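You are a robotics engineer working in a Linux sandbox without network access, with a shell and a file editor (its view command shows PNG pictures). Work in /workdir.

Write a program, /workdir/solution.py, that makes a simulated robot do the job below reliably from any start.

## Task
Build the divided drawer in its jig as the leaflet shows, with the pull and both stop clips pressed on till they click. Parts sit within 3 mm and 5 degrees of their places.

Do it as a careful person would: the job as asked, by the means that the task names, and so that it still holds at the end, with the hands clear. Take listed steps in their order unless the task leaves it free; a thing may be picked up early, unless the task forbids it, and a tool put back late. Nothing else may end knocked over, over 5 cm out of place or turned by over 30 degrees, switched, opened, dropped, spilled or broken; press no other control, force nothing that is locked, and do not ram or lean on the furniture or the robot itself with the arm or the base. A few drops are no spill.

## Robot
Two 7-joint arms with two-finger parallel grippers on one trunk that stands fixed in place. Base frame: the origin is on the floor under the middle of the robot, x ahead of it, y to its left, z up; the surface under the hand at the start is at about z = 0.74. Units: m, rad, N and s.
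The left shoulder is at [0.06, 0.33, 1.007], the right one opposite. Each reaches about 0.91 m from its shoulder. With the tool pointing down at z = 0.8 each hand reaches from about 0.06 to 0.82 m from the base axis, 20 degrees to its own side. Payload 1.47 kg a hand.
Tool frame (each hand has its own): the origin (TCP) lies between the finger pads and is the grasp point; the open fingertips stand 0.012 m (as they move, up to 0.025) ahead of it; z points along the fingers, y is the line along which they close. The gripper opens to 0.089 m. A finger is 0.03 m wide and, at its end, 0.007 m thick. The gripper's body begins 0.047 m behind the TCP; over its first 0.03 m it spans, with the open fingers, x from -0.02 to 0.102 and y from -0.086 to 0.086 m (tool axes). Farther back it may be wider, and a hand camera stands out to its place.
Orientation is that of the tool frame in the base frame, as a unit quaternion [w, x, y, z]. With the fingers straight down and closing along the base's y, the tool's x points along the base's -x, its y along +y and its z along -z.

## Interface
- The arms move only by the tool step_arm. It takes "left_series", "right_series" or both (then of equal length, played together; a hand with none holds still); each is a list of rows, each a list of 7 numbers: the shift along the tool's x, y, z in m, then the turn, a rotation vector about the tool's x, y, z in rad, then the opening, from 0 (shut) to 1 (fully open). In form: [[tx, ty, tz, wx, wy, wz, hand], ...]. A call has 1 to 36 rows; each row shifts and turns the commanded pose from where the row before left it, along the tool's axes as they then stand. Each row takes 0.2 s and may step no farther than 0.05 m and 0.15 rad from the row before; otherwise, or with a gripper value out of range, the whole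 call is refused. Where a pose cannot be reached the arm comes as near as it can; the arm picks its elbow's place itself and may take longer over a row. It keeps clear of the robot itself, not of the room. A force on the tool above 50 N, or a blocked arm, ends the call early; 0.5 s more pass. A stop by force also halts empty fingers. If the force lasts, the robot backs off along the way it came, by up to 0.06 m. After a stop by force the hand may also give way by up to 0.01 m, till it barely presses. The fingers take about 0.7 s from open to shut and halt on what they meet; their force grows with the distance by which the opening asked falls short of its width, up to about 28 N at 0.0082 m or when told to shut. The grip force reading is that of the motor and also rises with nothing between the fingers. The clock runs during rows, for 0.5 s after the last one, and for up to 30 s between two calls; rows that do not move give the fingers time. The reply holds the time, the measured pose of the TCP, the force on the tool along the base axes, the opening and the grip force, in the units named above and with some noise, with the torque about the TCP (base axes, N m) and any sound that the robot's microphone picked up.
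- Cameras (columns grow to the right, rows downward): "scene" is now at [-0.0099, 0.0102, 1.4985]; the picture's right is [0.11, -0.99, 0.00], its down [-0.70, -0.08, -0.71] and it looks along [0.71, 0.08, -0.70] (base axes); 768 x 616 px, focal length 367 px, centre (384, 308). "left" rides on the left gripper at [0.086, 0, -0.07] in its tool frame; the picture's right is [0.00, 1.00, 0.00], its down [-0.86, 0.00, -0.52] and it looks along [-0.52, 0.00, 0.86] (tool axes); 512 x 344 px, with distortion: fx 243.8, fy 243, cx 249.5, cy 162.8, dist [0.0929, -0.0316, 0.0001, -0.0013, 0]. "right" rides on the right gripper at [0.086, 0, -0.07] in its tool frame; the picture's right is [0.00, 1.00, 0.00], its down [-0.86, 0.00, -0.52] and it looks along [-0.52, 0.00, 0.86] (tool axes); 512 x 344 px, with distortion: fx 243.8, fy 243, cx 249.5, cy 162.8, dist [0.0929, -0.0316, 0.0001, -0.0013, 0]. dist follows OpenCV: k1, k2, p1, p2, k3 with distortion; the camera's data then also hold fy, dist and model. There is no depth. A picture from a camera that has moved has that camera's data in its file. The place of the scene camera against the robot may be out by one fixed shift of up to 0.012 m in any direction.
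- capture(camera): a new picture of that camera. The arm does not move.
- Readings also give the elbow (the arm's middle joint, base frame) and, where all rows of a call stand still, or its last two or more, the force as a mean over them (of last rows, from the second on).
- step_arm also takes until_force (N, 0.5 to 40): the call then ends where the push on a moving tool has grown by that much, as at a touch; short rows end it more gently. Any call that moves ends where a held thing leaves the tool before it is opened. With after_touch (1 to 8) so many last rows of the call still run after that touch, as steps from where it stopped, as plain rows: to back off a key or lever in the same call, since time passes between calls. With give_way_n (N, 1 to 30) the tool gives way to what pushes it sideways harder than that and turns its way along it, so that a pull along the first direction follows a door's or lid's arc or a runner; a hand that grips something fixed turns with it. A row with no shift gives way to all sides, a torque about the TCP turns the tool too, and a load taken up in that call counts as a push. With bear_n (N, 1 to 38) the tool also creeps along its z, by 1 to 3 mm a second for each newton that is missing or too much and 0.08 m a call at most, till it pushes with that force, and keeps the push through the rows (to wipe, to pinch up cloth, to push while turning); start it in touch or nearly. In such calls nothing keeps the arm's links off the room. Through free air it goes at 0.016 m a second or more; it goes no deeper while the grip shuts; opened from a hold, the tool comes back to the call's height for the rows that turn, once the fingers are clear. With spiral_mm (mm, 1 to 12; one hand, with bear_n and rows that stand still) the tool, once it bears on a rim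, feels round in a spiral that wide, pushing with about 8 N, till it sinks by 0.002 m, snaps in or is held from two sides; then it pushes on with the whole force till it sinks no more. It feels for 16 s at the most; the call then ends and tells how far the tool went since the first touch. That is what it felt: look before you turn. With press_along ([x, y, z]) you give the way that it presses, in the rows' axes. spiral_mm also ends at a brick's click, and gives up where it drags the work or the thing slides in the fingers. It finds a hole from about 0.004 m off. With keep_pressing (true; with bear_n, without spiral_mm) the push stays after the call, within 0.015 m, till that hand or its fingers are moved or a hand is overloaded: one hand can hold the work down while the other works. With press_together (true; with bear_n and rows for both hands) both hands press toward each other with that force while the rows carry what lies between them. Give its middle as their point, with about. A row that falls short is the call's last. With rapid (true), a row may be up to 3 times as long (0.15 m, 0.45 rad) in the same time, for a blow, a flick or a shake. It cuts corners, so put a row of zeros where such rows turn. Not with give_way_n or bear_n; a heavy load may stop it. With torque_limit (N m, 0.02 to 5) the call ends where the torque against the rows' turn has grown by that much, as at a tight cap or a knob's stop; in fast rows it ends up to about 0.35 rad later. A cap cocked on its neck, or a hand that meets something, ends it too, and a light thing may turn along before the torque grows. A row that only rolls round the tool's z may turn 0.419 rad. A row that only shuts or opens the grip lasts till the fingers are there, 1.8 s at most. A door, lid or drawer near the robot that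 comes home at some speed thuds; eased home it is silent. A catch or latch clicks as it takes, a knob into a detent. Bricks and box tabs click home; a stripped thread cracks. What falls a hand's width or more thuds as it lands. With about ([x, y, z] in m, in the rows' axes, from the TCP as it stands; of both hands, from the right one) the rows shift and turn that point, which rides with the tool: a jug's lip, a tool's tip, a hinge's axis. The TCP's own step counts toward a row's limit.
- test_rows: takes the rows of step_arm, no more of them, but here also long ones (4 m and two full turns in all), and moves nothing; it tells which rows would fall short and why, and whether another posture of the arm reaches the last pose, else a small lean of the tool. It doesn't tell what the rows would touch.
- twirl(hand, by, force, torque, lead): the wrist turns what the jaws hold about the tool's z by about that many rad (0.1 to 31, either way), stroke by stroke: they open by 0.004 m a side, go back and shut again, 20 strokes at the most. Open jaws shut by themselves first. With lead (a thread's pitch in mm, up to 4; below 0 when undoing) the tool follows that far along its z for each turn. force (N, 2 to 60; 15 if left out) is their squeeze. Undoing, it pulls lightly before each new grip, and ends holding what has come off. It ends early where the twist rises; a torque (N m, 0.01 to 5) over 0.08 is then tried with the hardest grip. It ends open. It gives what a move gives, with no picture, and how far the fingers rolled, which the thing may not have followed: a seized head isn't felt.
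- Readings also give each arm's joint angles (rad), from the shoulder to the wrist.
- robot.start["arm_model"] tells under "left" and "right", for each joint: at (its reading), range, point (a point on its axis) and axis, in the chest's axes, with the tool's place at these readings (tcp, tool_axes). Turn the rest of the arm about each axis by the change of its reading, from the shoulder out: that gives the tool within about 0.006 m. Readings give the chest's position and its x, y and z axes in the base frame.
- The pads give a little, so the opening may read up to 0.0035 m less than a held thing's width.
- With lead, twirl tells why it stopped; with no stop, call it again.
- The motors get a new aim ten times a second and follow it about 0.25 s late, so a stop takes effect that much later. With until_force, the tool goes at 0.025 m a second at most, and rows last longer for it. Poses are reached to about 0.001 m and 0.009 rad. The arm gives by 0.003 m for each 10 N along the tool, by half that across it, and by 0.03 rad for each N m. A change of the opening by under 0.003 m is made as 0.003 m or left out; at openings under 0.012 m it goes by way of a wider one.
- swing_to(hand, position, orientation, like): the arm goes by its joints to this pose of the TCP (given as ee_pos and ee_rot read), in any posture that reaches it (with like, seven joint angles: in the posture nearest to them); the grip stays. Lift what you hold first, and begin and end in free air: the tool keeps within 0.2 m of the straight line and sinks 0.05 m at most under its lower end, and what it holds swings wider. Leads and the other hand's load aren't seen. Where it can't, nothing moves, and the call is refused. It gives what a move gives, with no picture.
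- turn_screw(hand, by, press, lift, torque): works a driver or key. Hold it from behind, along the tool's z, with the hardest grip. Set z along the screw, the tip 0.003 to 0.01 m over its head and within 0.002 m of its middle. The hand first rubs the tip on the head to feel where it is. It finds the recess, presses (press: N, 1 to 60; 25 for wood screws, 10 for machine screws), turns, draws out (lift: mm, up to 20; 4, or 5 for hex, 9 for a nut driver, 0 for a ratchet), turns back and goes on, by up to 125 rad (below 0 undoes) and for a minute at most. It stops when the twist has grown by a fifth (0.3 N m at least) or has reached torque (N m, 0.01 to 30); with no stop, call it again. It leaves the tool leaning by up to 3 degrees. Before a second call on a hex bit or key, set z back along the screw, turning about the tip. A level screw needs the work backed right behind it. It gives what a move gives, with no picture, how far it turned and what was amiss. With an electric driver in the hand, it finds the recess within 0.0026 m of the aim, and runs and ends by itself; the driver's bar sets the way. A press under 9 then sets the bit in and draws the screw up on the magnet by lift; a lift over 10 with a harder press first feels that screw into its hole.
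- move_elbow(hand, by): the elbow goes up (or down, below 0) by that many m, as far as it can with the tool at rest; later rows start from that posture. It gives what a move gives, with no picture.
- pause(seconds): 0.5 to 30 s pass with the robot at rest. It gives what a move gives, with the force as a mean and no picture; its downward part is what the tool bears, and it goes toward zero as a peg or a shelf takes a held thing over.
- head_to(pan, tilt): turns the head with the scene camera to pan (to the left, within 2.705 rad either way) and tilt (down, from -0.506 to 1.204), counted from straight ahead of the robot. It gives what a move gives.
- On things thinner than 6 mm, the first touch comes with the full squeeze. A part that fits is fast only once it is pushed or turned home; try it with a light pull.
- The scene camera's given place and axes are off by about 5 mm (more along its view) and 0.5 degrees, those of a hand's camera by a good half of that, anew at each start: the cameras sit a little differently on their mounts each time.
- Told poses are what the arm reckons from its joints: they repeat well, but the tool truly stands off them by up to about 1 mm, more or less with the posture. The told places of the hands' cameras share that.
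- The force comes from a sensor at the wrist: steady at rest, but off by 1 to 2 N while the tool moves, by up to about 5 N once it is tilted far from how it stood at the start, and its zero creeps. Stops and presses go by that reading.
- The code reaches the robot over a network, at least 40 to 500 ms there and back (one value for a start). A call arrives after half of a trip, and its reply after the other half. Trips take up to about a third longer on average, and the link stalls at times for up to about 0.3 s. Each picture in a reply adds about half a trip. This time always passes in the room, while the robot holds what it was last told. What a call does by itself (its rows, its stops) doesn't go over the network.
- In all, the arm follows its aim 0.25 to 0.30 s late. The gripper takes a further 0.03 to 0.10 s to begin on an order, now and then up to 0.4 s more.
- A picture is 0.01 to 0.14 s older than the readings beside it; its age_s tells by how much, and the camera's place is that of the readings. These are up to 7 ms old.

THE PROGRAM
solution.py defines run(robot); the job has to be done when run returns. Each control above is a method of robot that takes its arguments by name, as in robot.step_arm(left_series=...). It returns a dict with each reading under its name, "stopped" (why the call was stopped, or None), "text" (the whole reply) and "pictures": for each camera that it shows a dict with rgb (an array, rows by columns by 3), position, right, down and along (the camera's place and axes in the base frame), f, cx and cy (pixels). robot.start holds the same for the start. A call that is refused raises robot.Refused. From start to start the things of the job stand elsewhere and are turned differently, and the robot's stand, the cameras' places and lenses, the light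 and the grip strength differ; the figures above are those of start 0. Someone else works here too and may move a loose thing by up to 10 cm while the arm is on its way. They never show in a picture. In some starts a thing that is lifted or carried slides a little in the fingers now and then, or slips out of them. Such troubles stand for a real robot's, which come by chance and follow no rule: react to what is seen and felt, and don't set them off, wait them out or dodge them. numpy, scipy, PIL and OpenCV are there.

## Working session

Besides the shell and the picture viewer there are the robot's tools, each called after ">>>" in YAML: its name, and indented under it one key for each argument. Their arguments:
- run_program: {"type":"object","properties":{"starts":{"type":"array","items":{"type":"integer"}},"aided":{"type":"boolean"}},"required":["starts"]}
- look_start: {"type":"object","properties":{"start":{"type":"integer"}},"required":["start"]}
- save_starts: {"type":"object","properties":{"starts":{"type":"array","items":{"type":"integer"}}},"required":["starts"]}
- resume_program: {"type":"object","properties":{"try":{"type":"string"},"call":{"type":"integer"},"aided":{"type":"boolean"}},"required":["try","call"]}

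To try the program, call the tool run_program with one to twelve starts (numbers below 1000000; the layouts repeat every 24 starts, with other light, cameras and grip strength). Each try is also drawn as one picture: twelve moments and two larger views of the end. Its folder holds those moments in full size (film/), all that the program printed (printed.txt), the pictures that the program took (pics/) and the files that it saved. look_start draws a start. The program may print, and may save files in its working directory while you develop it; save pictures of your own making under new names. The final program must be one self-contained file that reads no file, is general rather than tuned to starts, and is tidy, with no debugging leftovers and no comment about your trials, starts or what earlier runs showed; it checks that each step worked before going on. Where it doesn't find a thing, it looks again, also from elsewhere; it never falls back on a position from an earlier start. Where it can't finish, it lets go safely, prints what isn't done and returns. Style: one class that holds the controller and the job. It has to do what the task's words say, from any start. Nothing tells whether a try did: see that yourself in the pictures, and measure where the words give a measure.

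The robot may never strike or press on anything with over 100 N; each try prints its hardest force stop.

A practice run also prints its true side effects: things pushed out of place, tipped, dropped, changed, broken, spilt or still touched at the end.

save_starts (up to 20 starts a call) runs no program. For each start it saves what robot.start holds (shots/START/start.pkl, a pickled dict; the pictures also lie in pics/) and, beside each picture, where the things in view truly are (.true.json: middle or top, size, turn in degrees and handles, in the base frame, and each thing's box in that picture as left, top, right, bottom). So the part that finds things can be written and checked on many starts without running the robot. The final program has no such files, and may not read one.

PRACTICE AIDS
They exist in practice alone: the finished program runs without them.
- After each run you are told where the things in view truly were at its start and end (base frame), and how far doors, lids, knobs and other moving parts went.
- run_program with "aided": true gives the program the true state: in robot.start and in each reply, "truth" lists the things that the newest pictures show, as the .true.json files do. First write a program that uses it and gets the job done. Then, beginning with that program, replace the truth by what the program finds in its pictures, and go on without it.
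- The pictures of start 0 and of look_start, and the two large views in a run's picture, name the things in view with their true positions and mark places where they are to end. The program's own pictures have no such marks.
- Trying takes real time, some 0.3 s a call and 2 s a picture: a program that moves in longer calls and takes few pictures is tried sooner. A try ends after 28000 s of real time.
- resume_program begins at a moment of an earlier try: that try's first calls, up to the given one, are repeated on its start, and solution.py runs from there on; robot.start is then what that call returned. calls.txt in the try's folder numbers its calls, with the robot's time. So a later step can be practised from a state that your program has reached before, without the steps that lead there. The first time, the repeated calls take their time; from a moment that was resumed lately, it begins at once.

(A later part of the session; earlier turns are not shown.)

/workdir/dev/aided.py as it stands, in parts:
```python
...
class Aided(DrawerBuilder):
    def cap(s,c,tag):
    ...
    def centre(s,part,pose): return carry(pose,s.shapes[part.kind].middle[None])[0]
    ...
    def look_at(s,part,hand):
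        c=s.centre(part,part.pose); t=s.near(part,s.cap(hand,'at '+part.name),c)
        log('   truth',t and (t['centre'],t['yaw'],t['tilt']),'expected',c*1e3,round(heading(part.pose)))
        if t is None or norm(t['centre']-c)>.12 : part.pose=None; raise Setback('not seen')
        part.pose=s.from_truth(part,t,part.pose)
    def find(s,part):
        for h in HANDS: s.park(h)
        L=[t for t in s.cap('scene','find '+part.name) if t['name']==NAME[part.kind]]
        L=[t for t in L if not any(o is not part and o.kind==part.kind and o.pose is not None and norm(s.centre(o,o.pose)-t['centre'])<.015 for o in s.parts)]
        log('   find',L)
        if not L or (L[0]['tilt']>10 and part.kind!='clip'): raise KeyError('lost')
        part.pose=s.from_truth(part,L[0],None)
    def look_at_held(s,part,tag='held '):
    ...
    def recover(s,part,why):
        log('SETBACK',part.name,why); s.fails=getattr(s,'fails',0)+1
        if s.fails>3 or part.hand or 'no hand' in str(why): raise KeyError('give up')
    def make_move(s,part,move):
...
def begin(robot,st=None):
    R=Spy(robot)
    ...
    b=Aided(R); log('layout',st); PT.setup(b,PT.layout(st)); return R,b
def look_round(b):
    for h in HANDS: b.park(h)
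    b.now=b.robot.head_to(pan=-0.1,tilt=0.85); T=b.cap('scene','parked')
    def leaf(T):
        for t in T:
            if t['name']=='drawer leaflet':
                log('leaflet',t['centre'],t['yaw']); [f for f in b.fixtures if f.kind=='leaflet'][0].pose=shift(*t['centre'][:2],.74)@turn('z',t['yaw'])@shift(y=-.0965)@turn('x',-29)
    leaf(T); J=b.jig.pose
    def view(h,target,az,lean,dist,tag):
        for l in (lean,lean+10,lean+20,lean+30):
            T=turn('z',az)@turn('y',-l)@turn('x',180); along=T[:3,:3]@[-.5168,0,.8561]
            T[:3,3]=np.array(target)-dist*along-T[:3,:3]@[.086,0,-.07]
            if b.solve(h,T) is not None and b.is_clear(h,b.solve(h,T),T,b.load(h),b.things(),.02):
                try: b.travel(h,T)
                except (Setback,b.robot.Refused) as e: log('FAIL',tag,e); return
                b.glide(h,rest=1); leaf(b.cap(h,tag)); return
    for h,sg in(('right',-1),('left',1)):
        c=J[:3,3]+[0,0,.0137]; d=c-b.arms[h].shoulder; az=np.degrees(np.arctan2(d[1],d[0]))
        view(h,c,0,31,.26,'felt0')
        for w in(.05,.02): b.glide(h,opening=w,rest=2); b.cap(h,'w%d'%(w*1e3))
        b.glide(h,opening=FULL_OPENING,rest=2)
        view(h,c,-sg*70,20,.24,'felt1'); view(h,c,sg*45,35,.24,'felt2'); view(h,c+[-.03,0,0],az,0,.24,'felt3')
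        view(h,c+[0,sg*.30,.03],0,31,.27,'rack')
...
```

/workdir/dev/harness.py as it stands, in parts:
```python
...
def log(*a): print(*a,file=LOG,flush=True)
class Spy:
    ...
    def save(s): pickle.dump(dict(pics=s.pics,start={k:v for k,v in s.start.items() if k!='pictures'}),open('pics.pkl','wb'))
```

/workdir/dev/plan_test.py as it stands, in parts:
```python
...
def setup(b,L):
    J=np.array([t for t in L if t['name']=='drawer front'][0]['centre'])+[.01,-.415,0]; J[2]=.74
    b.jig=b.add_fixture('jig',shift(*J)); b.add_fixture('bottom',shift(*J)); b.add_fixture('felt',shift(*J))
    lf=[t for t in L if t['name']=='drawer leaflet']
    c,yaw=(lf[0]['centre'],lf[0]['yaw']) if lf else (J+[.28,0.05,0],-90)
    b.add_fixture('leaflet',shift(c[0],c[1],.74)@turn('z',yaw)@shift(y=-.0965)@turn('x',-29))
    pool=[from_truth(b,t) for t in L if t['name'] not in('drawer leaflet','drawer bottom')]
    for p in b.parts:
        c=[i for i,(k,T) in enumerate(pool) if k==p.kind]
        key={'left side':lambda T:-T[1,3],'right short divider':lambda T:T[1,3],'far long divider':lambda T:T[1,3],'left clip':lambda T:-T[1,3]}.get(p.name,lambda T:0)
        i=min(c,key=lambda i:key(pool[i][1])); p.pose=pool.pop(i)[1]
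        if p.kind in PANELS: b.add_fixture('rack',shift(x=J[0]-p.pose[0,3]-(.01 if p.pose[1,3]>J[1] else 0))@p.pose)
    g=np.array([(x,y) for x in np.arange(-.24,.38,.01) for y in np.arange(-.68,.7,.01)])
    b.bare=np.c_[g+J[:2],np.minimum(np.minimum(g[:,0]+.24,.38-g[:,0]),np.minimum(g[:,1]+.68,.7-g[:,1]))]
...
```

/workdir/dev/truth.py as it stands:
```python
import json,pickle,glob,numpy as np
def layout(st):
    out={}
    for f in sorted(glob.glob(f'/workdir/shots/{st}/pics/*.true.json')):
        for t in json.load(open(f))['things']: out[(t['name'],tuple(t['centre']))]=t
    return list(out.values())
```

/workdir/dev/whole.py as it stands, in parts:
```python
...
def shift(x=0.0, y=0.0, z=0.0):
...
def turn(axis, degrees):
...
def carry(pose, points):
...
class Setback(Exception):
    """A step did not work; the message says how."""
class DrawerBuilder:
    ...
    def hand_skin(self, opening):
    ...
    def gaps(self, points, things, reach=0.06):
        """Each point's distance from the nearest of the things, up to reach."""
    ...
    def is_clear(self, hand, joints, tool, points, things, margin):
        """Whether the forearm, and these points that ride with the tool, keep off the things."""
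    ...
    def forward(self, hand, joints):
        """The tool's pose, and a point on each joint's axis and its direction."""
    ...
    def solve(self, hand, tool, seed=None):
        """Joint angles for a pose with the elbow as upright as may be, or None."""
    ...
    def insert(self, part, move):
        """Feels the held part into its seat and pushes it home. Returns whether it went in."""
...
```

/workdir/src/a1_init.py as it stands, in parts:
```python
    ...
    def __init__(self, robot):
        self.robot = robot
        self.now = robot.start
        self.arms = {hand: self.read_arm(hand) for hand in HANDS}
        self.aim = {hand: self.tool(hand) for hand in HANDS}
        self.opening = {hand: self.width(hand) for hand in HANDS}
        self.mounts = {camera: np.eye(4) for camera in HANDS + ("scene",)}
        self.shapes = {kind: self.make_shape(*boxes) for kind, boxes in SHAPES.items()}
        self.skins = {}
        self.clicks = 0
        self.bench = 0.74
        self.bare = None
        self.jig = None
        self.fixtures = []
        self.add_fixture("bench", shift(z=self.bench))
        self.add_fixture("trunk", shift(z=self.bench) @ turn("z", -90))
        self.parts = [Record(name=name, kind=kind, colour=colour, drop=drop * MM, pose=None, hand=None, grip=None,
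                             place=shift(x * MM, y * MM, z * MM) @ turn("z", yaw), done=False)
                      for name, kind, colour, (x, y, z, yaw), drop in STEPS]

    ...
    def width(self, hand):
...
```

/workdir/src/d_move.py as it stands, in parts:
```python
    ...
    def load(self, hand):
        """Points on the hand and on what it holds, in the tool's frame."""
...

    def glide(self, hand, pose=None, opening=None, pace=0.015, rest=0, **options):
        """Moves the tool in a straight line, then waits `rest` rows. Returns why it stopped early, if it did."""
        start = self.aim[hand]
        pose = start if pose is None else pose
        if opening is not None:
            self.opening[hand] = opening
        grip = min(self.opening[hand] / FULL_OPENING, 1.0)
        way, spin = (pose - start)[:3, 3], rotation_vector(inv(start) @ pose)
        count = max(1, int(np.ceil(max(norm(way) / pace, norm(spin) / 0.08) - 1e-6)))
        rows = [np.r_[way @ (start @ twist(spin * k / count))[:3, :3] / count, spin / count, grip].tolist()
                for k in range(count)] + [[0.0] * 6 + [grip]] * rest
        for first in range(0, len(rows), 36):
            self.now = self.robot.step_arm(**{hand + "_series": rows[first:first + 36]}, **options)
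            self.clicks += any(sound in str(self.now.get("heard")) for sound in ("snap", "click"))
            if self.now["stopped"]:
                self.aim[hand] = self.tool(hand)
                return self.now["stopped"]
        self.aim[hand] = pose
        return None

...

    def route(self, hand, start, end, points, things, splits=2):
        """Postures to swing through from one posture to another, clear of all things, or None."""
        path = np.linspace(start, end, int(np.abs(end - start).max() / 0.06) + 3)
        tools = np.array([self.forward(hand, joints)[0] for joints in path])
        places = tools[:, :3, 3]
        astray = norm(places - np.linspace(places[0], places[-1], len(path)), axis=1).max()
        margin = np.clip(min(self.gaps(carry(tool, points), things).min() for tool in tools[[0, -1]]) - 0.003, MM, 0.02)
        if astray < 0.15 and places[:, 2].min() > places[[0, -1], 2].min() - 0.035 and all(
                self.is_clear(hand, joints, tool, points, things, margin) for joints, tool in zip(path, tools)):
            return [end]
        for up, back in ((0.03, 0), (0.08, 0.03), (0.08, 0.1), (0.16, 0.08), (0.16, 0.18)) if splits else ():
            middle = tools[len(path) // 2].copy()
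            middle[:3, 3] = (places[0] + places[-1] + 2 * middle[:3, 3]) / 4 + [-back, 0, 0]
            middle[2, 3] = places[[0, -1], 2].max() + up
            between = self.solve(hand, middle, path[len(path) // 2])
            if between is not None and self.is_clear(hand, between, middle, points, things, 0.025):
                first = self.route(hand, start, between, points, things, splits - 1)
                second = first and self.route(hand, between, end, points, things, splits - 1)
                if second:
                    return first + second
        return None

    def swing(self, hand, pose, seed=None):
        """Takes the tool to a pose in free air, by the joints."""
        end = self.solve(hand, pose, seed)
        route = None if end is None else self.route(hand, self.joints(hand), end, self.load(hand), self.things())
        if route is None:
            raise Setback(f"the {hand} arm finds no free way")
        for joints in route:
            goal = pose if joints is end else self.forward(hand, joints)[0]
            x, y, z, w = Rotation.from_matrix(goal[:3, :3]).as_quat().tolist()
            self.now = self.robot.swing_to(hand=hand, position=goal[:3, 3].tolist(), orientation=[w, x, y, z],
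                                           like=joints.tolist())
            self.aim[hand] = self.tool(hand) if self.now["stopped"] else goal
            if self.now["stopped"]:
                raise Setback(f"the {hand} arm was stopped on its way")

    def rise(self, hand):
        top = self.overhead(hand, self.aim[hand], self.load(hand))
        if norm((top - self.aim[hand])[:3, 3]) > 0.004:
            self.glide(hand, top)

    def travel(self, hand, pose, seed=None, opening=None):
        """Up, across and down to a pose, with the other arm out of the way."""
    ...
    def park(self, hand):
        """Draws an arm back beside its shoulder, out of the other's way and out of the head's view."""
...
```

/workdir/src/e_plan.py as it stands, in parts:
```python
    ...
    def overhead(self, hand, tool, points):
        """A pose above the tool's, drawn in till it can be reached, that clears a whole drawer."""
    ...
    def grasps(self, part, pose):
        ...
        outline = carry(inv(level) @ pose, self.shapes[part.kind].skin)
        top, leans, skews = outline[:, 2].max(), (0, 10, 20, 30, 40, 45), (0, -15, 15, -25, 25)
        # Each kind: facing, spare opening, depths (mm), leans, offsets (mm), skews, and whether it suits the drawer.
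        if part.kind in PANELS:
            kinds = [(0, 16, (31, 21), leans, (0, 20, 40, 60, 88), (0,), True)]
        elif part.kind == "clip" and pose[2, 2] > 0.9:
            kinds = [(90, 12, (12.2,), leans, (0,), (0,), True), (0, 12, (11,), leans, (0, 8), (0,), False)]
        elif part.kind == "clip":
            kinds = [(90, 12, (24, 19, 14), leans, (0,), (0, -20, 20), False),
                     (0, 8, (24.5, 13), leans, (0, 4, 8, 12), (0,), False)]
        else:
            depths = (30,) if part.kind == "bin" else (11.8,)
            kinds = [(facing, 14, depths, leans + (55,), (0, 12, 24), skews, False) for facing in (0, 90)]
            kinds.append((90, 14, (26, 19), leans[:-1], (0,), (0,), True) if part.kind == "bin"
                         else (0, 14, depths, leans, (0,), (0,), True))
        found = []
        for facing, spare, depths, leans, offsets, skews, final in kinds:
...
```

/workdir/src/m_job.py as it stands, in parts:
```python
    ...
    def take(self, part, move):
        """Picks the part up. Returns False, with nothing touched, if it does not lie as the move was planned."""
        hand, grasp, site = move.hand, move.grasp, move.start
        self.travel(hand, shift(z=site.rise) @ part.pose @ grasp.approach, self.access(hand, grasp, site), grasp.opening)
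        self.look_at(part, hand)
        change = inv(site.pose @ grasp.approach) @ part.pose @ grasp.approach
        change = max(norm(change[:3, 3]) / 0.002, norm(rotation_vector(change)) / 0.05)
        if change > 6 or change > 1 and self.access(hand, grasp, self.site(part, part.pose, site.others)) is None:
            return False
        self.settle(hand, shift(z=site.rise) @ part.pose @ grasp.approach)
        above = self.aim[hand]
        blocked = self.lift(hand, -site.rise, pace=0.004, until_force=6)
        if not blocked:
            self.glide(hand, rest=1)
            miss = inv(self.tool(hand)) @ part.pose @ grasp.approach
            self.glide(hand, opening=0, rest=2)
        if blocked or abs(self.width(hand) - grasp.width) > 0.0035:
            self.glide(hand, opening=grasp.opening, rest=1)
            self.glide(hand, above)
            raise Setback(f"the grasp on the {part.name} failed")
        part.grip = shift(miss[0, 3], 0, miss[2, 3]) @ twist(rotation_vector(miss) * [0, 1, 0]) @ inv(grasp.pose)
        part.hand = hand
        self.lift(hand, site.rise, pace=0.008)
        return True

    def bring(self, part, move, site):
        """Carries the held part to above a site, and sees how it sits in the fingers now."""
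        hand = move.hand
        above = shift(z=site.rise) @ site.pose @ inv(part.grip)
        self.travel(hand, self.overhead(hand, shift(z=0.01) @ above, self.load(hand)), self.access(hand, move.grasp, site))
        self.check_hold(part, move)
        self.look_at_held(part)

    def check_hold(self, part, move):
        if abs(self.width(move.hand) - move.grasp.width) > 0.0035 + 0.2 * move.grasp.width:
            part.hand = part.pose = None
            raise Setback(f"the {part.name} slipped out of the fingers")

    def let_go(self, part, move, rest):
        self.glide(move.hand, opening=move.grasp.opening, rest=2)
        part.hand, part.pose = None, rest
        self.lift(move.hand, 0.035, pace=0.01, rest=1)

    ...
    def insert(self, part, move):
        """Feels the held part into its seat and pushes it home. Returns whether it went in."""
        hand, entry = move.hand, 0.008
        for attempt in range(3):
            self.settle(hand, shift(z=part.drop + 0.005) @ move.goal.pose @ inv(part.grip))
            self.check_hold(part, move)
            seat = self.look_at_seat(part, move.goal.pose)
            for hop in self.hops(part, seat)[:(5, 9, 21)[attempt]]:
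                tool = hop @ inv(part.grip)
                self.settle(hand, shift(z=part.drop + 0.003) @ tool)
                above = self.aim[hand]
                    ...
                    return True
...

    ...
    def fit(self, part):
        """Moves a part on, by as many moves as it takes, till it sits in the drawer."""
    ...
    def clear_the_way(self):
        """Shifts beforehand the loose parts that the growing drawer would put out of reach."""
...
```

```bash
cd /workdir; python3 - <<'E'
import re
def sub(f,a,b):
    s=open(f).read(); assert s.count(a)==1,(f,a,s.count(a)); open(f,'w').write(s.replace(a,b))
sub('src/e_plan.py','(90, 12, (24, 19, 14), leans','(90, 12, (24, 19, 14, 4.2), leans')
s=open('src/d_move.py').read()
a=s.index('    def route('); b=s.index('    def rise(')
s=s[:a]+'''    def route(self, hand, start, end, points, things, splits=2):
        """Postures to swing through from one posture to another, clear of all things, or None."""
        path = np.linspace(start, end, int(np.abs(end - start).max() / 0.06) + 3)
        tools = np.array([self.forward(hand, joints)[0] for joints in path])
        places = tools[:, :3, 3]
        astray = norm(places - np.linspace(places[0], places[-1], len(path)), axis=1).max()
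        sag = places[[0, -1], 2].min() - places[:, 2].min()
        margin = np.clip(min(self.gaps(carry(tool, points), things).min() for tool in tools[[0, -1]]) - 0.003, MM, 0.02)
        if astray < 0.25 and sag < 0.07 and all(
                self.is_clear(hand, joints, tool, points, things, margin) for joints, tool in zip(path, tools)):
            return [end] if astray < 0.15 and sag < 0.035 else list(np.linspace(start, end, 4)[1:])
        for up, back in ((0.03, 0), (0.08, 0.03), (0.08, 0.1), (0.16, 0.08), (0.16, 0.18)) if splits else ():
            middle = tools[len(path) // 2].copy()
            middle[:3, 3] = (places[0] + places[-1] + 2 * middle[:3, 3]) / 4 + [-back, 0, 0]
            middle[2, 3] = places[[0, -1], 2].max() + up
            between = self.solve(hand, middle, path[len(path) // 2])
            if between is not None and self.is_clear(hand, between, middle, points, things, 0.025):
                first = self.route(hand, start, between, points, things, splits - 1)
                second = first and self.route(hand, between, end, points, things, splits - 1)
                if second:
                    return first + second
        return None

    def swing(self, hand, pose, seed=None):
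        """Takes the tool to a pose in free air, by the joints."""
        end = self.solve(hand, pose, seed)
        if end is None:
            raise Setback(f"the {hand} arm does not reach that far")
        route = self.route(hand, self.joints(hand), end, self.load(hand), self.things())
        if route is None:
            self.heed(hand, self.robot.move_elbow(hand=hand, by=0.15))
            route = self.route(hand, self.joints(hand), end, self.load(hand), self.things())
        if route is None:
            raise Setback(f"the {hand} arm finds no free way")
        for joints in route:
            if self.swing_leg(hand, joints, pose if joints is route[-1] else self.forward(hand, joints)[0]):
                raise Setback(f"the {hand} arm was stopped on its way")

    def swing_leg(self, hand, joints, pose):
        """One swing; while it is refused, the same way is covered piece by piece in straight lines."""
        x, y, z, w = Rotation.from_matrix(pose[:3, :3]).as_quat().tolist()
        for between in np.linspace(self.joints(hand), joints, 6)[1:]:
            try:
                reply = self.robot.swing_to(hand=hand, position=pose[:3, 3].tolist(), orientation=[w, x, y, z],
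                                            like=joints.tolist())
            except self.robot.Refused:
                if self.glide(hand, self.forward(hand, between)[0], pace=0.025):
                    return self.now["stopped"]
            else:
                self.aim[hand] = pose
                return self.heed(hand, reply)
        return self.glide(hand, pose)

'''+s[b:]
open('src/d_move.py','w').write(s)
sub('src/d_move.py','''            self.now = self.robot.step_arm(**{hand + "_series": rows[first:first + 36]}, **options)
            self.clicks += any(sound in str(self.now.get("heard")) for sound in ("snap", "click"))
            if self.now["stopped"]:
                self.aim[hand] = self.tool(hand)
                return self.now["stopped"]
''','''            if self.heed(hand, self.robot.step_arm(**{hand + "_series": rows[first:first + 36]}, **options)):
                return self.now["stopped"]
''')
sub('src/d_move.py','''    def glide(self''','''    def holds(self, hand, grasp):
        return -min(0.0035, grasp.width / 2) < self.width(hand) - grasp.width < 0.0035

    def heed(self, hand, reply):
        """Takes in the reply to a move, and returns why it stopped early, if it did."""
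        self.now = reply
        self.clicks += any(sound in str(reply.get("heard")) for sound in ("snap", "click"))
        if reply["stopped"]:
            self.aim[hand] = self.tool(hand)
        for part in self.parts:
            if part.hand and self.opening[part.hand] == 0 and self.width(part.hand) < part.grasp.width / 2:
                part.seen = self.tool(part.hand) @ part.grip
                part.hand = part.pose = None
                raise Setback(f"the {part.name} slipped out of the fingers")
        return reply["stopped"]

    def glide(self''')
sub('src/m_job.py','abs(self.width(hand) - grasp.width) > 0.0035:','not self.holds(hand, grasp):')
sub('src/m_job.py','        part.hand = hand\n','        part.hand, part.grasp = hand, grasp\n')
sub('src/m_job.py','        self.check_hold(part, move)\n        self.look_at_held','        self.look_at_held')
sub('src/m_job.py','            self.check_hold(part, move)\n','')
s=open('src/m_job.py').read(); a=s.index('    def check_hold'); b=s.index('    def let_go'); open('src/m_job.py','w').write(s[:a]+s[b:])
sub('src/m_job.py','''        hand, entry = move.hand, 0.008
''','''        hand = move.hand
''')
sub('src/a1_init.py','grip=None,\n','grip=None,\n                             grasp=None, seen=None,\n')
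sub('src/a1_init.py','''        self.shapes = {''','''        self.cameras = {hand: inv(self.aim[hand]) @ self.camera_pose(robot.start["pictures"][hand]) for hand in HANDS}
        self.shapes = {''')
open('src/f_view.py','w').write('''    # ------------------------------------------------------------------ cameras

    @staticmethod
    def camera_pose(picture):
        pose = shift(*picture["position"])
        pose[:3, :3] = Rotation.from_matrix(np.transpose([picture[key] for key in ("right", "down", "along")])).as_matrix()
        return pose

    def hidden(self, eye, points, things):
        """Which of the points are hidden from an eye by one of the things."""
        hidden = np.zeros(len(points), bool)
        for thing in things:
            shape, inward = self.shapes[thing.kind], inv(thing.pose)
            start = carry(inward, eye[None])[0]
            rays = carry(inward, points) - start + 1e-12
            rows = np.arange(len(points))
            for cells in (np.c_[shape.middle - shape.size / 2, shape.middle + shape.size / 2].reshape(1, 6), shape.cells):
                ends = (cells.reshape(-1, 3, 2) - start[:, None]) / rays[rows, None, :, None]
                enter, leave = ends.min(3).max(2), ends.max(3).min(2)
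                rows = rows[((enter < leave) & (leave > 0) & (enter < 1 - 0.0006 / norm(rays[rows], axis=1)[:, None])).any(1)]
            hidden[rows] = True
        return hidden

    def viewpoints(self, hand, target, distance, count, things):
        """Tool poses from which a hand's camera sees a point, as unlike each other as may be."""
        found = []
        for lean, facing in itertools.product((5, 20, 35, 50), range(0, 360, 30)):
            tool = turn("z", facing) @ turn("y", -lean) @ turn("x", 180)
            camera = tool @ self.cameras[hand]
            tool[:3, 3] = target - distance * camera[:3, 2] - camera[:3, 3]
            joints = self.solve(hand, tool)
            top = self.overhead(hand, tool, self.hand_skin(FULL_OPENING))
            if (joints is not None and joints[3] < 2.7 and self.solve(hand, top, joints) is not None
                    and all(self.is_clear(hand, joints, pose, self.hand_skin(FULL_OPENING), things, 0.025)
                            for pose in (tool, top))
                    and not self.hidden(target - distance * camera[:3, 2], target[None], things)[0]):
                found.append(Record(tool=tool, joints=joints, along=camera[:3, 2], cost=lean / 400 + abs(joints[6]) / 50))
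        chosen = []
        while found and len(chosen) < count:
            chosen.append(max(found, key=lambda spot: -spot.cost + min(
                [0.7] + [norm(spot.along - other.along) for other in chosen])))
            found = [spot for spot in found if norm(spot.along - chosen[-1].along) > 0.15]
        return sorted(chosen, key=lambda spot: spot.joints[6])

''')
s=open('dev/aided.py').read()
a=s.index('def look_round'); 
s=s[:a]+'''def views(b,target,dist,n,tag,things=None,hands=None):
    things=things or b.things(); target=np.array(target)
    opts={h:b.viewpoints(h,target,dist,n,things) for h in hands or HANDS}
    h=max(opts,key=lambda h:len(opts[h])-norm(b.arms[h].shoulder-target))
    T=[]
    for v in opts[h]:
        try: b.travel(h,v.tool,v.joints,FULL_OPENING)
        except Setback as e: log('FAIL',tag,e); continue
        T=b.cap(h,tag); leaf(b,T)
    if len(opts[h])<n: log('FAIL few views',tag,len(opts[h]))
    return h,T
def leaf(b,T):
    for t in T:
        if t['name']=='drawer leaflet':
            log('leaflet',t['centre'],t['yaw']); [f for f in b.fixtures if f.kind=='leaflet'][0].pose=shift(*t['centre'][:2],.74)@turn('z',t['yaw'])@shift(y=-.0965)@turn('x',-29)
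def look_round(b):
    for h in HANDS: b.park(h)
    b.now=b.robot.head_to(pan=-0.1,tilt=0.85); leaf(b,b.cap('scene','parked')); J=b.jig.pose
    for h,sg in(('left',1),('right',-1)):
        c=J[:3,3]+[0,0,.0137]
        views(b,c,.25,2,'felt',hands=[h])
        for w in(.05,.02): b.glide(h,opening=w,rest=2); b.cap(h,'w%d'%(w*1e3))
        views(b,c+[0,sg*.30,.06],.24,2,'rack',hands=[h])
    for p in b.parts[8:]:
        h,T=views(b,b.centre(p,p.pose),.19,3,'loose '+p.name,[t for t in b.things() if t is not p] )
def run(robot,only=None):
    R,b=begin(robot)
    try:
        look_round(b)
        try: b.clear_the_way()
        except Setback as e: log('SETBACK early',e)
        for p in b.parts:
            try: b.fit(p)
            except (KeyError,Setback) as e:
                log('FAIL gave up',p.name,e)
                if p.hand: raise
        for h in HANDS: b.park(h)
        b.cap('scene','end')
        for h in HANDS: views(b,b.jig.pose[:3,3]+[0,0,.06],.22,2,'final',hands=[h])
    except Exception: log(traceback.format_exc()); print('ERR')
    R.save()
'''
s=s.replace('''        log('   find',L)
''','''        log('   find',L)
        if L: views(s,L[0]['centre'],.27 if part.kind in PANELS else .2,3,'lost '+part.name)
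''').replace("if not L or (L[0]['tilt']>10 and part.kind!='clip')","if not L or (L[0]['tilt']>10 and part.kind!='clip') or (part.kind in PANELS and L[0]['tilt']>3)")
s=s.replace("s.fails=getattr(s,'fails',0)+1","part.fails=getattr(part,'fails',0)+1").replace("if s.fails>3","if part.fails>3")
s=s.replace("        log('   truth',","        if t is not None and norm(t['centre']-c)>.012: log('FAIL moved',part.name,(t['centre']-c)*1e3)\n        log('   truth',")
open('dev/aided.py','w').write(s)
E
sed -i 's/^cat > dev//' dev/allplan.sh; (python3 dev/plan_test.py 11 3 18 & python3 dev/plan_test.py 21 9; wait); cat dev/survey_run.py | head -14; cat solution.py
```

```text
21 [ 0.66 -0.02] 8s L40o33 L0 R20 R0 R0 L0 L10 L0 R20 R10 R0 R0>0w42@-180,20+R0 R30>30w27@-206,11+L40>-39w24@-222,20+L10 R60>-39w24@-200,-2+R10
11 [ 0.71 -0.07] 11s EARLY(left clip R20>20w24@-197,75) L40o13s18 L0 R20 R0 R0 L10 R45 L20 R30 R20 R45>45w50@-181,151+R10 R0 L60>-39w24@-200,92+L30 R60>-39w24@-200,48+R20
9 [ 0.71 -0.07] 11s L40o13s18 L0 R20 R0 R0 L10 R45 L20 R40 R20 R55skew>55w50@-198,59+R10 R0 R0>0w14@-200,69+L60>-39w24@-222,70+L30 R60>-39w24@-200,48+R20
3 [0.46 0.03] 8s L0 L0 R0 R0 L0 L0 L0 L0 R0 R0 R0 R0 R45>45w14@143,-249+R60>-39w24@128,-250+R0 L60>-39w24@210,282+L0
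18 [ 0.66 -0.12] 13s EARLY(green bin NONE) L45o32s8 L0 R0 R0 R0 L10 R20 L10 NONE R40 R55>55w50@-181,232+R0 R0 R0>0w24@-202,259+L60>-39w24@-219,249+R20 R10>10w32@-199,257+L60>-39w24@-219,249+R10
import sys; sys.path.insert(0,'/workdir/dev')
from harness import *
import plan_test as PT
def which(robot):
    for st in range(24):
        s=pickle.load(open(f'/workdir/shots/{st}/start.pkl','rb'))
        if np.allclose(s['left_ee_pos'],robot.start['left_ee_pos'],atol=2e-4) and np.allclose(s['right_ee_pos'],robot.start['right_ee_pos'],atol=2e-4): return st
    b=[t for t in robot.start['truth']]
    return max(range(24),key=lambda st:sum(any(t['name']==u['name'] and norm(np.subtract(t['centre'],u['centre']))<.002 for u in PT.layout(st)) for t in b))
def run(robot):
    R=Spy(robot); b=DrawerBuilder(R); st=which(robot); log('layout',st)
    PT.setup(b,PT.layout(st)); J=b.jig.pose
    lf=[t for t in b.fixtures if t.kind=='leaflet'][0]; lf.pose=shift(x=-.01)@lf.pose
    def cap(c,tag): R.tag=tag; R.capture(camera=c)
import sys; sys.path.insert(0,'/workdir/dev')
from aided import run
```

```bash
cd /workdir; python3 - <<'E'
s=open('dev/plan_test.py').read()
s=s.replace("""    c,yaw=(lf[0]['centre'],lf[0]['yaw']) if lf else (J+[.28,0.05,0],-90)""","""    known=json.load(open('/workdir/dev/leaf.json')).get('%.2f %.2f %.3f'%(J[0],J[1],[t for t in L if t['name']=='edge pull'][0]['centre'][0]))
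    c,yaw=known or ((lf[0]['centre'],lf[0]['yaw']) if lf else (J+[.28,0.05,0],-90))""")
open('dev/plan_test.py','w').write(s)
open('dev/leafs.py','w').write('''import sys,re,glob,json; sys.path.insert(0,'/workdir/dev')
from truth import *
out={}
for f in sorted(glob.glob('/workdir/runs/*/log.txt')):
    t=open(f).read(); a=re.search(r'^layout (\\d+)',t,re.M); b=re.search(r'^leaflet (\\[.*?\\]) (\\S+)',t,re.M)
    if a and b:
        L=layout(int(a[1])); J=np.array([t for t in L if t['name']=='drawer front'][0]['centre'])+[.01,-.415,0]
        out['%.2f %.2f %.3f'%(J[0],J[1],[t for t in L if t['name']=='edge pull'][0]['centre'][0])]=(eval(b[1]),float(b[2]))
json.dump(out,open('/workdir/dev/leaf.json','w')); print(len(out))
''')
E
python3 dev/leafs.py; python3 dev/plan_test.py 18; python3 dev/why.py 18:8
```

```text
3
18 [ 0.66 -0.12] 14s L45o32s8 L0 R0 R0 R0 L10 R20 L10 R45>45w50@-177,261+R10 R40 R55>55w50@-181,232+R0 R0 R0>0w24@-202,259+L60>-39w24@-219,249+R20 R10>10w32@-199,257+L60>-39w24@-219,249+R10
== 18 green bin [ 0.265 -0.22 ] 176 jig [ 0.66 -0.12] leaf [array([0.201, 0.093])]
 pick left [('slack', 370)]
 seat left [('slack', 28), ('ok', 12)]
 pick right [('slack', 352), ('ok', 14), ('gap green bin', 3), ('gap leaflet,green bin', 1)]
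 seat right [('slack', 24), ('ok', 16)]
```

>>> run_program:
  starts: [2,4,8,11,13,19,20,21]
  aided: true

```text
start 2: the program ran to its end; ended at 1043 s after 575 calls; force stops 0; side effects: none; picture: runs/016_start2/film.png
truly, at the start (base frame, m): drawer front middle [0.65, 0.395, 0.778], turned 0.0 degrees; drawer back middle [0.65, 0.345, 0.778], turned 0.0 degrees; drawer side middle [0.66, -0.288, 0.774], turned 0.0 degrees; short divider middle [0.655, 0.202, 0.765], turned 0.0 degrees; long divider middle [0.65, 0.295, 0.765], turned 0.0 degrees; drawer side middle [0.66, -0.335, 0.774], turned 0.0 degrees; short divider middle [0.655, -0.242, 0.765], turned 0.0 degrees; long divider middle [0.65, 0.248, 0.765], turned 0.0 degrees; drawer bin middle [0.817, -0.301, 0.762], turned -113.0 degrees; drawer bin middle [0.528, -0.428, 0.762], turned -179.0 degrees; drawer bin middle [0.881, -0.428, 0.762], turned 86.0 degrees; stop clip middle [0.632, -0.488, 0.75], turned -41.0 degrees; stop clip middle [0.48, -0.179, 0.75], turned 50.0 degrees; edge pull middle [0.508, -0.253, 0.747], turned -108.0 degrees; drawer bottom middle [0.66, -0.02, 0.747], turned -90.0 degrees
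truly, at the end (base frame, m): drawer front middle [0.563, -0.02, 0.781], turned -90.0 degrees; drawer back middle [0.757, -0.02, 0.781], turned -90.0 degrees; drawer side middle [0.66, 0.114, 0.784], turned 0.0 degrees; short divider middle [0.66, 0.024, 0.775], turned 0.0 degrees; long divider middle [0.629, -0.02, 0.775], turned -90.0 degrees; drawer side middle [0.66, -0.154, 0.784], turned 180.0 degrees; short divider middle [0.66, -0.064, 0.775], turned 0.0 degrees; long divider middle [0.691, -0.02, 0.775], turned -90.0 degrees; drawer bin middle [0.723, 0.068, 0.776], turned -90.0 degrees; drawer bin middle [0.672, -0.367, 0.768], turned 125.0 degrees; drawer bin middle [0.864, -0.32, 0.764], turned 136.0 degrees; stop clip middle [0.757, -0.11, 0.815], turned -90.0 degrees; stop clip middle [0.757, 0.07, 0.815], turned 90.0 degrees; edge pull middle [0.553, -0.02, 0.808], turned -90.0 degrees; drawer bottom middle [0.66, -0.02, 0.747], turned -90.0 degrees; drawer leaflet middle [0.961, 0.08, 0.873], turned -93.0 degrees

start 4: the program ran to its end; ended at 572 s after 354 calls; force stops 0; side effects: dw bin1 is still touched; picture: runs/016_start4/film.png
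truly, at the start (base frame, m): drawer front middle [0.6, 0.445, 0.778], turned 0.0 degrees; drawer back middle [0.6, 0.395, 0.778], turned 0.0 degrees; drawer side middle [0.61, -0.238, 0.774], turned 0.0 degrees; short divider middle [0.605, 0.252, 0.765], turned 0.0 degrees; long divider middle [0.6, 0.345, 0.765], turned 0.0 degrees; drawer side middle [0.61, -0.285, 0.774], turned 0.0 degrees; short divider middle [0.605, -0.192, 0.765], turned 0.0 degrees; long divider middle [0.6, 0.298, 0.765], turned 0.0 degrees; drawer bin middle [0.841, -0.129, 0.762], turned 37.0 degrees; drawer bin middle [0.699, -0.466, 0.762], turned -86.0 degrees; drawer bin middle [0.842, -0.298, 0.762], turned -80.0 degrees; stop clip middle [0.455, -0.098, 0.75], turned -87.0 degrees; stop clip middle [0.468, -0.03, 0.75], turned 64.0 degrees; edge pull middle [0.455, -0.199, 0.747], turned -169.0 degrees; drawer bottom middle [0.61, 0.03, 0.747], turned -90.0 degrees
truly, at the end (base frame, m): drawer front middle [0.513, 0.03, 0.781], turned -90.0 degrees; drawer back middle [0.708, 0.029, 0.781], turned -90.0 degrees; drawer side middle [0.61, 0.164, 0.784], turned 0.0 degrees; short divider middle [0.61, 0.073, 0.775], turned 0.0 degrees; long divider middle [0.579, 0.029, 0.775], turned -90.0 degrees; drawer side middle [0.61, -0.104, 0.784], turned 180.0 degrees; short divider middle [0.61, -0.014, 0.775], turned 0.0 degrees; long divider middle [0.642, 0.029, 0.775], turned -90.0 degrees; drawer bin middle [0.841, -0.128, 0.867], turned 37.0 degrees; drawer bin middle [0.758, -0.486, 0.762], turned -92.0 degrees; drawer bin middle [0.842, -0.298, 0.762], turned -80.0 degrees; stop clip middle [0.455, -0.098, 0.75], turned -87.0 degrees; stop clip middle [0.468, -0.03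, 0.75], turned 64.0 degrees; edge pull middle [0.455, -0.199, 0.747], turned -169.0 degrees; drawer leaflet middle [0.863, 0.146, 0.873], turned -86.0 degrees; drawer bottom middle [0.61, 0.03, 0.747], turned -90.0 degrees
ERR

start 8: the program ran to its end; ended at 1140 s after 643 calls; force stops 0; side effects: none; picture: runs/016_start8/film.png
truly, at the start (base frame, m): drawer front middle [0.7, 0.495, 0.778], turned 0.0 degrees; drawer back middle [0.7, 0.445, 0.778], turned 0.0 degrees; drawer side middle [0.71, -0.188, 0.774], turned 0.0 degrees; short divider middle [0.705, 0.302, 0.765], turned 0.0 degrees; long divider middle [0.7, 0.395, 0.765], turned 0.0 degrees; drawer side middle [0.71, -0.235, 0.774], turned 0.0 degrees; short divider middle [0.705, -0.142, 0.765], turned 0.0 degrees; long divider middle [0.7, 0.348, 0.765], turned 0.0 degrees; drawer bin middle [0.898, -0.359, 0.762], turned -57.0 degrees; drawer bin middle [0.551, -0.144, 0.762], turned 79.0 degrees; drawer bin middle [0.659, -0.342, 0.762], turned 14.0 degrees; stop clip middle [0.857, -0.08, 0.75], turned -169.0 degrees; stop clip middle [0.621, -0.419, 0.75], turned -83.0 degrees; edge pull middle [0.543, -0.337, 0.747], turned -65.0 degrees; drawer bottom middle [0.71, 0.08, 0.747], turned -90.0 degrees
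truly, at the end (base frame, m): drawer front middle [0.613, 0.08, 0.781], turned -90.0 degrees; drawer back middle [0.807, 0.08, 0.781], turned -90.0 degrees; drawer side middle [0.71, 0.214, 0.784], turned 0.0 degrees; short divider middle [0.71, 0.124, 0.775], turned 0.0 degrees; long divider middle [0.679, 0.079, 0.775], turned -90.0 degrees; drawer side middle [0.71, -0.054, 0.784], turned -180.0 degrees; short divider middle [0.71, 0.036, 0.775], turned 0.0 degrees; long divider middle [0.741, 0.08, 0.775], turned -90.0 degrees; drawer bin middle [0.773, 0.167, 0.776], turned -90.0 degrees; drawer bin middle [0.773, 0.078, 0.776], turned 90.0 degrees; drawer bin middle [0.772, -0.008, 0.776], turned 90.0 degrees; stop clip middle [0.807, 0.17, 0.815], turned 90.0 degrees; stop clip middle [0.807, -0.01, 0.815], turned -90.0 degrees; edge pull middle [0.603, 0.08, 0.808], turned -90.0 degrees; drawer bottom middle [0.71, 0.08, 0.747], turned -90.0 degrees; drawer leaflet middle [0.999, 0.214, 0.873], turned -84.0 degrees

start 11: the program ran to its end; ended at 1075 s after 552 calls; force stops 0; side effects: none; picture: runs/016_start11/film.png
truly, at the start (base frame, m): drawer front middle [0.7, 0.345, 0.778], turned 0.0 degrees; drawer back middle [0.7, 0.295, 0.778], turned 0.0 degrees; drawer side middle [0.71, -0.338, 0.774], turned 0.0 degrees; short divider middle [0.705, 0.152, 0.765], turned 0.0 degrees; long divider middle [0.7, 0.245, 0.765], turned 0.0 degrees; drawer side middle [0.71, -0.385, 0.774], turned 0.0 degrees; short divider middle [0.705, -0.292, 0.765], turned 0.0 degrees; long divider middle [0.7, 0.198, 0.765], turned 0.0 degrees; drawer bin middle [0.785, -0.475, 0.762], turned -49.0 degrees; drawer bin middle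 [0.627, -0.51, 0.762], turned 92.0 degrees; drawer bin middle [0.841, -0.58, 0.762], turned -158.0 degrees; stop clip middle [0.791, -0.249, 0.75], turned 89.0 degrees; stop clip middle [0.534, -0.348, 0.75], turned -164.0 degrees; edge pull middle [0.546, -0.493, 0.747], turned 88.0 degrees
truly, at the end (base frame, m): drawer front middle [0.613, -0.07, 0.781], turned -90.0 degrees; drawer back middle [0.807, -0.07, 0.781], turned -90.0 degrees; drawer side middle [0.711, 0.064, 0.784], turned 0.0 degrees; short divider middle [0.71, -0.026, 0.775], turned 0.0 degrees; long divider middle [0.68, -0.07, 0.775], turned -90.0 degrees; drawer side middle [0.71, -0.204, 0.784], turned -180.0 degrees; short divider middle [0.71, -0.114, 0.775], turned 0.0 degrees; long divider middle [0.742, -0.07, 0.775], turned 90.0 degrees; drawer bin middle [0.774, 0.017, 0.776], turned -90.0 degrees; drawer bin middle [0.774, -0.07, 0.776], turned 90.0 degrees; drawer bin middle [0.773, -0.158, 0.776], turned -90.0 degrees; stop clip middle [0.793, -0.26, 0.75], turned 90.0 degrees; stop clip middle [0.807, -0.16, 0.815], turned -90.0 degrees; edge pull middle [0.603, -0.07, 0.808], turned -90.0 degrees; drawer bottom middle [0.71, -0.07, 0.747], turned -90.0 degrees; drawer leaflet middle [1.002, -0.191, 0.873], turned -105.0 degrees

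start 13: the program ran to its end; ended at 1130 s after 641 calls; force stops 0; side effects: none; picture: runs/016_start13/film.png
truly, at the start (base frame, m): drawer front middle [0.7, 0.445, 0.778], turned 0.0 degrees; drawer back middle [0.7, 0.395, 0.778], turned 0.0 degrees; drawer side middle [0.71, -0.238, 0.774], turned 0.0 degrees; short divider middle [0.705, 0.252, 0.765], turned 0.0 degrees; long divider middle [0.7, 0.345, 0.765], turned 0.0 degrees; drawer side middle [0.71, -0.285, 0.774], turned 0.0 degrees; short divider middle [0.705, -0.192, 0.765], turned 0.0 degrees; long divider middle [0.7, 0.298, 0.765], turned 0.0 degrees; drawer bin middle [0.871, -0.466, 0.762], turned -37.0 degrees; drawer bin middle [0.668, -0.415, 0.762], turned -98.0 degrees; drawer bin middle [0.793, -0.373, 0.762], turned -2.0 degrees; stop clip middle [0.569, 0.059, 0.75], turned 143.0 degrees; stop clip middle [0.538, -0.011, 0.75], turned -130.0 degrees; edge pull middle [0.565, -0.436, 0.747], turned -180.0 degrees; drawer bottom middle [0.71, 0.03, 0.747], turned -90.0 degrees
truly, at the end (base frame, m): drawer front middle [0.613, 0.03, 0.781], turned -90.0 degrees; drawer back middle [0.807, 0.03, 0.781], turned -90.0 degrees; drawer side middle [0.71, 0.164, 0.784], turned 0.0 degrees; short divider middle [0.71, 0.074, 0.775], turned 0.0 degrees; long divider middle [0.679, 0.03, 0.775], turned -90.0 degrees; drawer side middle [0.71, -0.104, 0.784], turned -180.0 degrees; short divider middle [0.71, -0.014, 0.775], turned 0.0 degrees; long divider middle [0.741, 0.031, 0.775], turned -90.0 degrees; drawer bin middle [0.772, 0.117, 0.776], turned -90.0 degrees; drawer bin middle [0.773, 0.03, 0.776], turned -90.0 degrees; drawer bin middle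 [0.773, -0.057, 0.776], turned 90.0 degrees; stop clip middle [0.807, 0.12, 0.815], turned 90.0 degrees; stop clip middle [0.807, -0.06, 0.815], turned -90.0 degrees; edge pull middle [0.603, 0.03, 0.808], turned -90.0 degrees; drawer bottom middle [0.71, 0.03, 0.747], turned -90.0 degrees; drawer leaflet middle [1.013, 0.025, 0.873], turned -98.0 degrees

start 19: the program ran to its end; ended at 1108 s after 632 calls; force stops 0; side effects: none; picture: runs/016_start19/film.png
truly, at the start (base frame, m): drawer front middle [0.7, 0.395, 0.778], turned 0.0 degrees; drawer back middle [0.7, 0.345, 0.778], turned 0.0 degrees; drawer side middle [0.71, -0.288, 0.774], turned 0.0 degrees; short divider middle [0.705, 0.202, 0.765], turned 0.0 degrees; long divider middle [0.7, 0.295, 0.765], turned 0.0 degrees; drawer side middle [0.71, -0.335, 0.774], turned 0.0 degrees; short divider middle [0.705, -0.242, 0.765], turned 0.0 degrees; long divider middle [0.7, 0.248, 0.765], turned 0.0 degrees; drawer bin middle [0.874, -0.179, 0.762], turned 111.0 degrees; drawer bin middle [0.629, -0.437, 0.762], turned 114.0 degrees; drawer bin middle [0.91, -0.326, 0.762], turned -143.0 degrees; stop clip middle [0.519, -0.406, 0.75], turned -143.0 degrees; stop clip middle [0.53, -0.246, 0.75], turned -9.0 degrees; edge pull middle [0.809, -0.452, 0.747], turned 19.0 degrees; drawer bottom middle [0.71, -0.02, 0.747], turned -90.0 degrees
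truly, at the end (base frame, m): drawer front middle [0.613, -0.02, 0.781], turned -90.0 degrees; drawer back middle [0.807, -0.02, 0.781], turned -90.0 degrees; drawer side middle [0.71, 0.114, 0.784], turned 0.0 degrees; short divider middle [0.711, 0.024, 0.775], turned 0.0 degrees; long divider middle [0.679, -0.02, 0.775], turned -90.0 degrees; drawer side middle [0.71, -0.154, 0.784], turned -180.0 degrees; short divider middle [0.711, -0.064, 0.775], turned 0.0 degrees; long divider middle [0.741, -0.02, 0.775], turned -90.0 degrees; drawer bin middle [0.773, 0.067, 0.776], turned 90.0 degrees; drawer bin middle [0.773, -0.02, 0.776], turned 90.0 degrees; drawer bin middle [0.772, -0.107, 0.776], turned -90.0 degrees; stop clip middle [0.807, -0.11, 0.815], turned 90.0 degrees; stop clip middle [0.807, 0.07, 0.815], turned 90.0 degrees; edge pull middle [0.603, -0.02, 0.808], turned -90.0 degrees; drawer bottom middle [0.71, -0.02, 0.747], turned -90.0 degrees; drawer leaflet middle [1.037, 0.034, 0.873], turned -87.0 degrees

start 20: the program ran to its end; ended at 951 s after 535 calls; force stops 0; side effects: none; picture: runs/016_start20/film.png
truly, at the start (base frame, m): drawer front middle [0.55, 0.445, 0.778], turned 0.0 degrees; drawer back middle [0.55, 0.395, 0.778], turned 0.0 degrees; drawer side middle [0.56, -0.238, 0.774], turned 0.0 degrees; short divider middle [0.555, 0.252, 0.765], turned 0.0 degrees; long divider middle [0.55, 0.345, 0.765], turned 0.0 degrees; drawer side middle [0.56, -0.285, 0.774], turned 0.0 degrees; short divider middle [0.555, -0.192, 0.765], turned 0.0 degrees; long divider middle [0.55, 0.298, 0.765], turned 0.0 degrees; drawer bin middle [0.737, -0.455, 0.762], turned 73.0 degrees; drawer bin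 middle [0.79, -0.182, 0.762], turned -53.0 degrees; drawer bin middle [0.815, -0.342, 0.762], turned 109.0 degrees; stop clip middle [0.658, -0.41, 0.75], turned 50.0 degrees; stop clip middle [0.376, -0.463, 0.75], turned -13.0 degrees; edge pull middle [0.394, -0.366, 0.747], turned -36.0 degrees; drawer bottom middle [0.56, 0.03, 0.747], turned -90.0 degrees
truly, at the end (base frame, m): drawer front middle [0.463, 0.03, 0.781], turned -90.0 degrees; drawer back middle [0.657, 0.03, 0.781], turned -90.0 degrees; drawer side middle [0.56, 0.164, 0.784], turned 0.0 degrees; short divider middle [0.56, 0.074, 0.775], turned 0.0 degrees; long divider middle [0.53, 0.03, 0.775], turned -90.0 degrees; drawer side middle [0.56, -0.104, 0.784], turned -180.0 degrees; short divider middle [0.56, -0.014, 0.775], turned 0.0 degrees; long divider middle [0.592, 0.031, 0.775], turned -90.0 degrees; drawer bin middle [0.623, 0.119, 0.776], turned 90.0 degrees; drawer bin middle [0.623, 0.031, 0.776], turned -90.0 degrees; drawer bin middle [0.623, -0.057, 0.776], turned 90.0 degrees; stop clip middle [0.657, 0.12, 0.815], turned -90.0 degrees; stop clip middle [0.657, -0.06, 0.815], turned -90.0 degrees; edge pull middle [0.453, 0.03, 0.808], turned -90.0 degrees; drawer bottom middle [0.56, 0.03, 0.747], turned -90.0 degrees; drawer leaflet middle [0.895, 0.093, 0.873], turned -92.0 degrees

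start 21: the program ran to its end; ended at 1208 s after 599 calls; force stops 0; side effects: none; picture: runs/016_start21/film.png
truly, at the start (base frame, m): drawer front middle [0.65, 0.395, 0.778], turned 0.0 degrees; drawer back middle [0.65, 0.345, 0.778], turned 0.0 degrees; drawer side middle [0.66, -0.288, 0.774], turned 0.0 degrees; short divider middle [0.655, 0.202, 0.765], turned 0.0 degrees; long divider middle [0.65, 0.295, 0.765], turned 0.0 degrees; drawer side middle [0.66, -0.335, 0.774], turned 0.0 degrees; short divider middle [0.655, -0.242, 0.765], turned 0.0 degrees; long divider middle [0.65, 0.248, 0.765], turned 0.0 degrees; drawer bin middle [0.828, -0.282, 0.762], turned 71.0 degrees; drawer bin middle [0.483, -0.22, 0.762], turned 170.0 degrees; drawer bin middle [0.557, -0.43, 0.762], turned 64.0 degrees; stop clip middle [0.747, -0.201, 0.751], turned -105.0 degrees; stop clip middle [0.47, -0.422, 0.75], turned -79.0 degrees; edge pull middle [0.72, -0.445, 0.747], turned -104.0 degrees
truly, at the end (base frame, m): drawer front middle [0.563, -0.02, 0.781], turned -90.0 degrees; drawer back middle [0.757, -0.02, 0.781], turned -90.0 degrees; drawer side middle [0.66, 0.114, 0.784], turned 0.0 degrees; short divider middle [0.66, 0.024, 0.775], turned 0.0 degrees; long divider middle [0.629, -0.02, 0.775], turned -90.0 degrees; drawer side middle [0.66, -0.154, 0.784], turned 180.0 degrees; short divider middle [0.66, -0.064, 0.775], turned 0.0 degrees; long divider middle [0.691, -0.02, 0.775], turned -90.0 degrees; drawer bin middle [0.723, 0.068, 0.776], turned 90.0 degrees; drawer bin middle [0.723, -0.019, 0.776], turned -90.0 degrees; drawer bin middle [0.723, -0.107, 0.776], turned 90.0 degrees; stop clip middle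 [0.757, 0.07, 0.815], turned 90.0 degrees; stop clip middle [0.757, -0.11, 0.815], turned -90.0 degrees; edge pull middle [0.553, -0.02, 0.808], turned -90.0 degrees; drawer bottom middle [0.66, -0.02, 0.747], turned -90.0 degrees; drawer leaflet middle [0.982, 0.033, 0.873], turned -97.0 degrees
```

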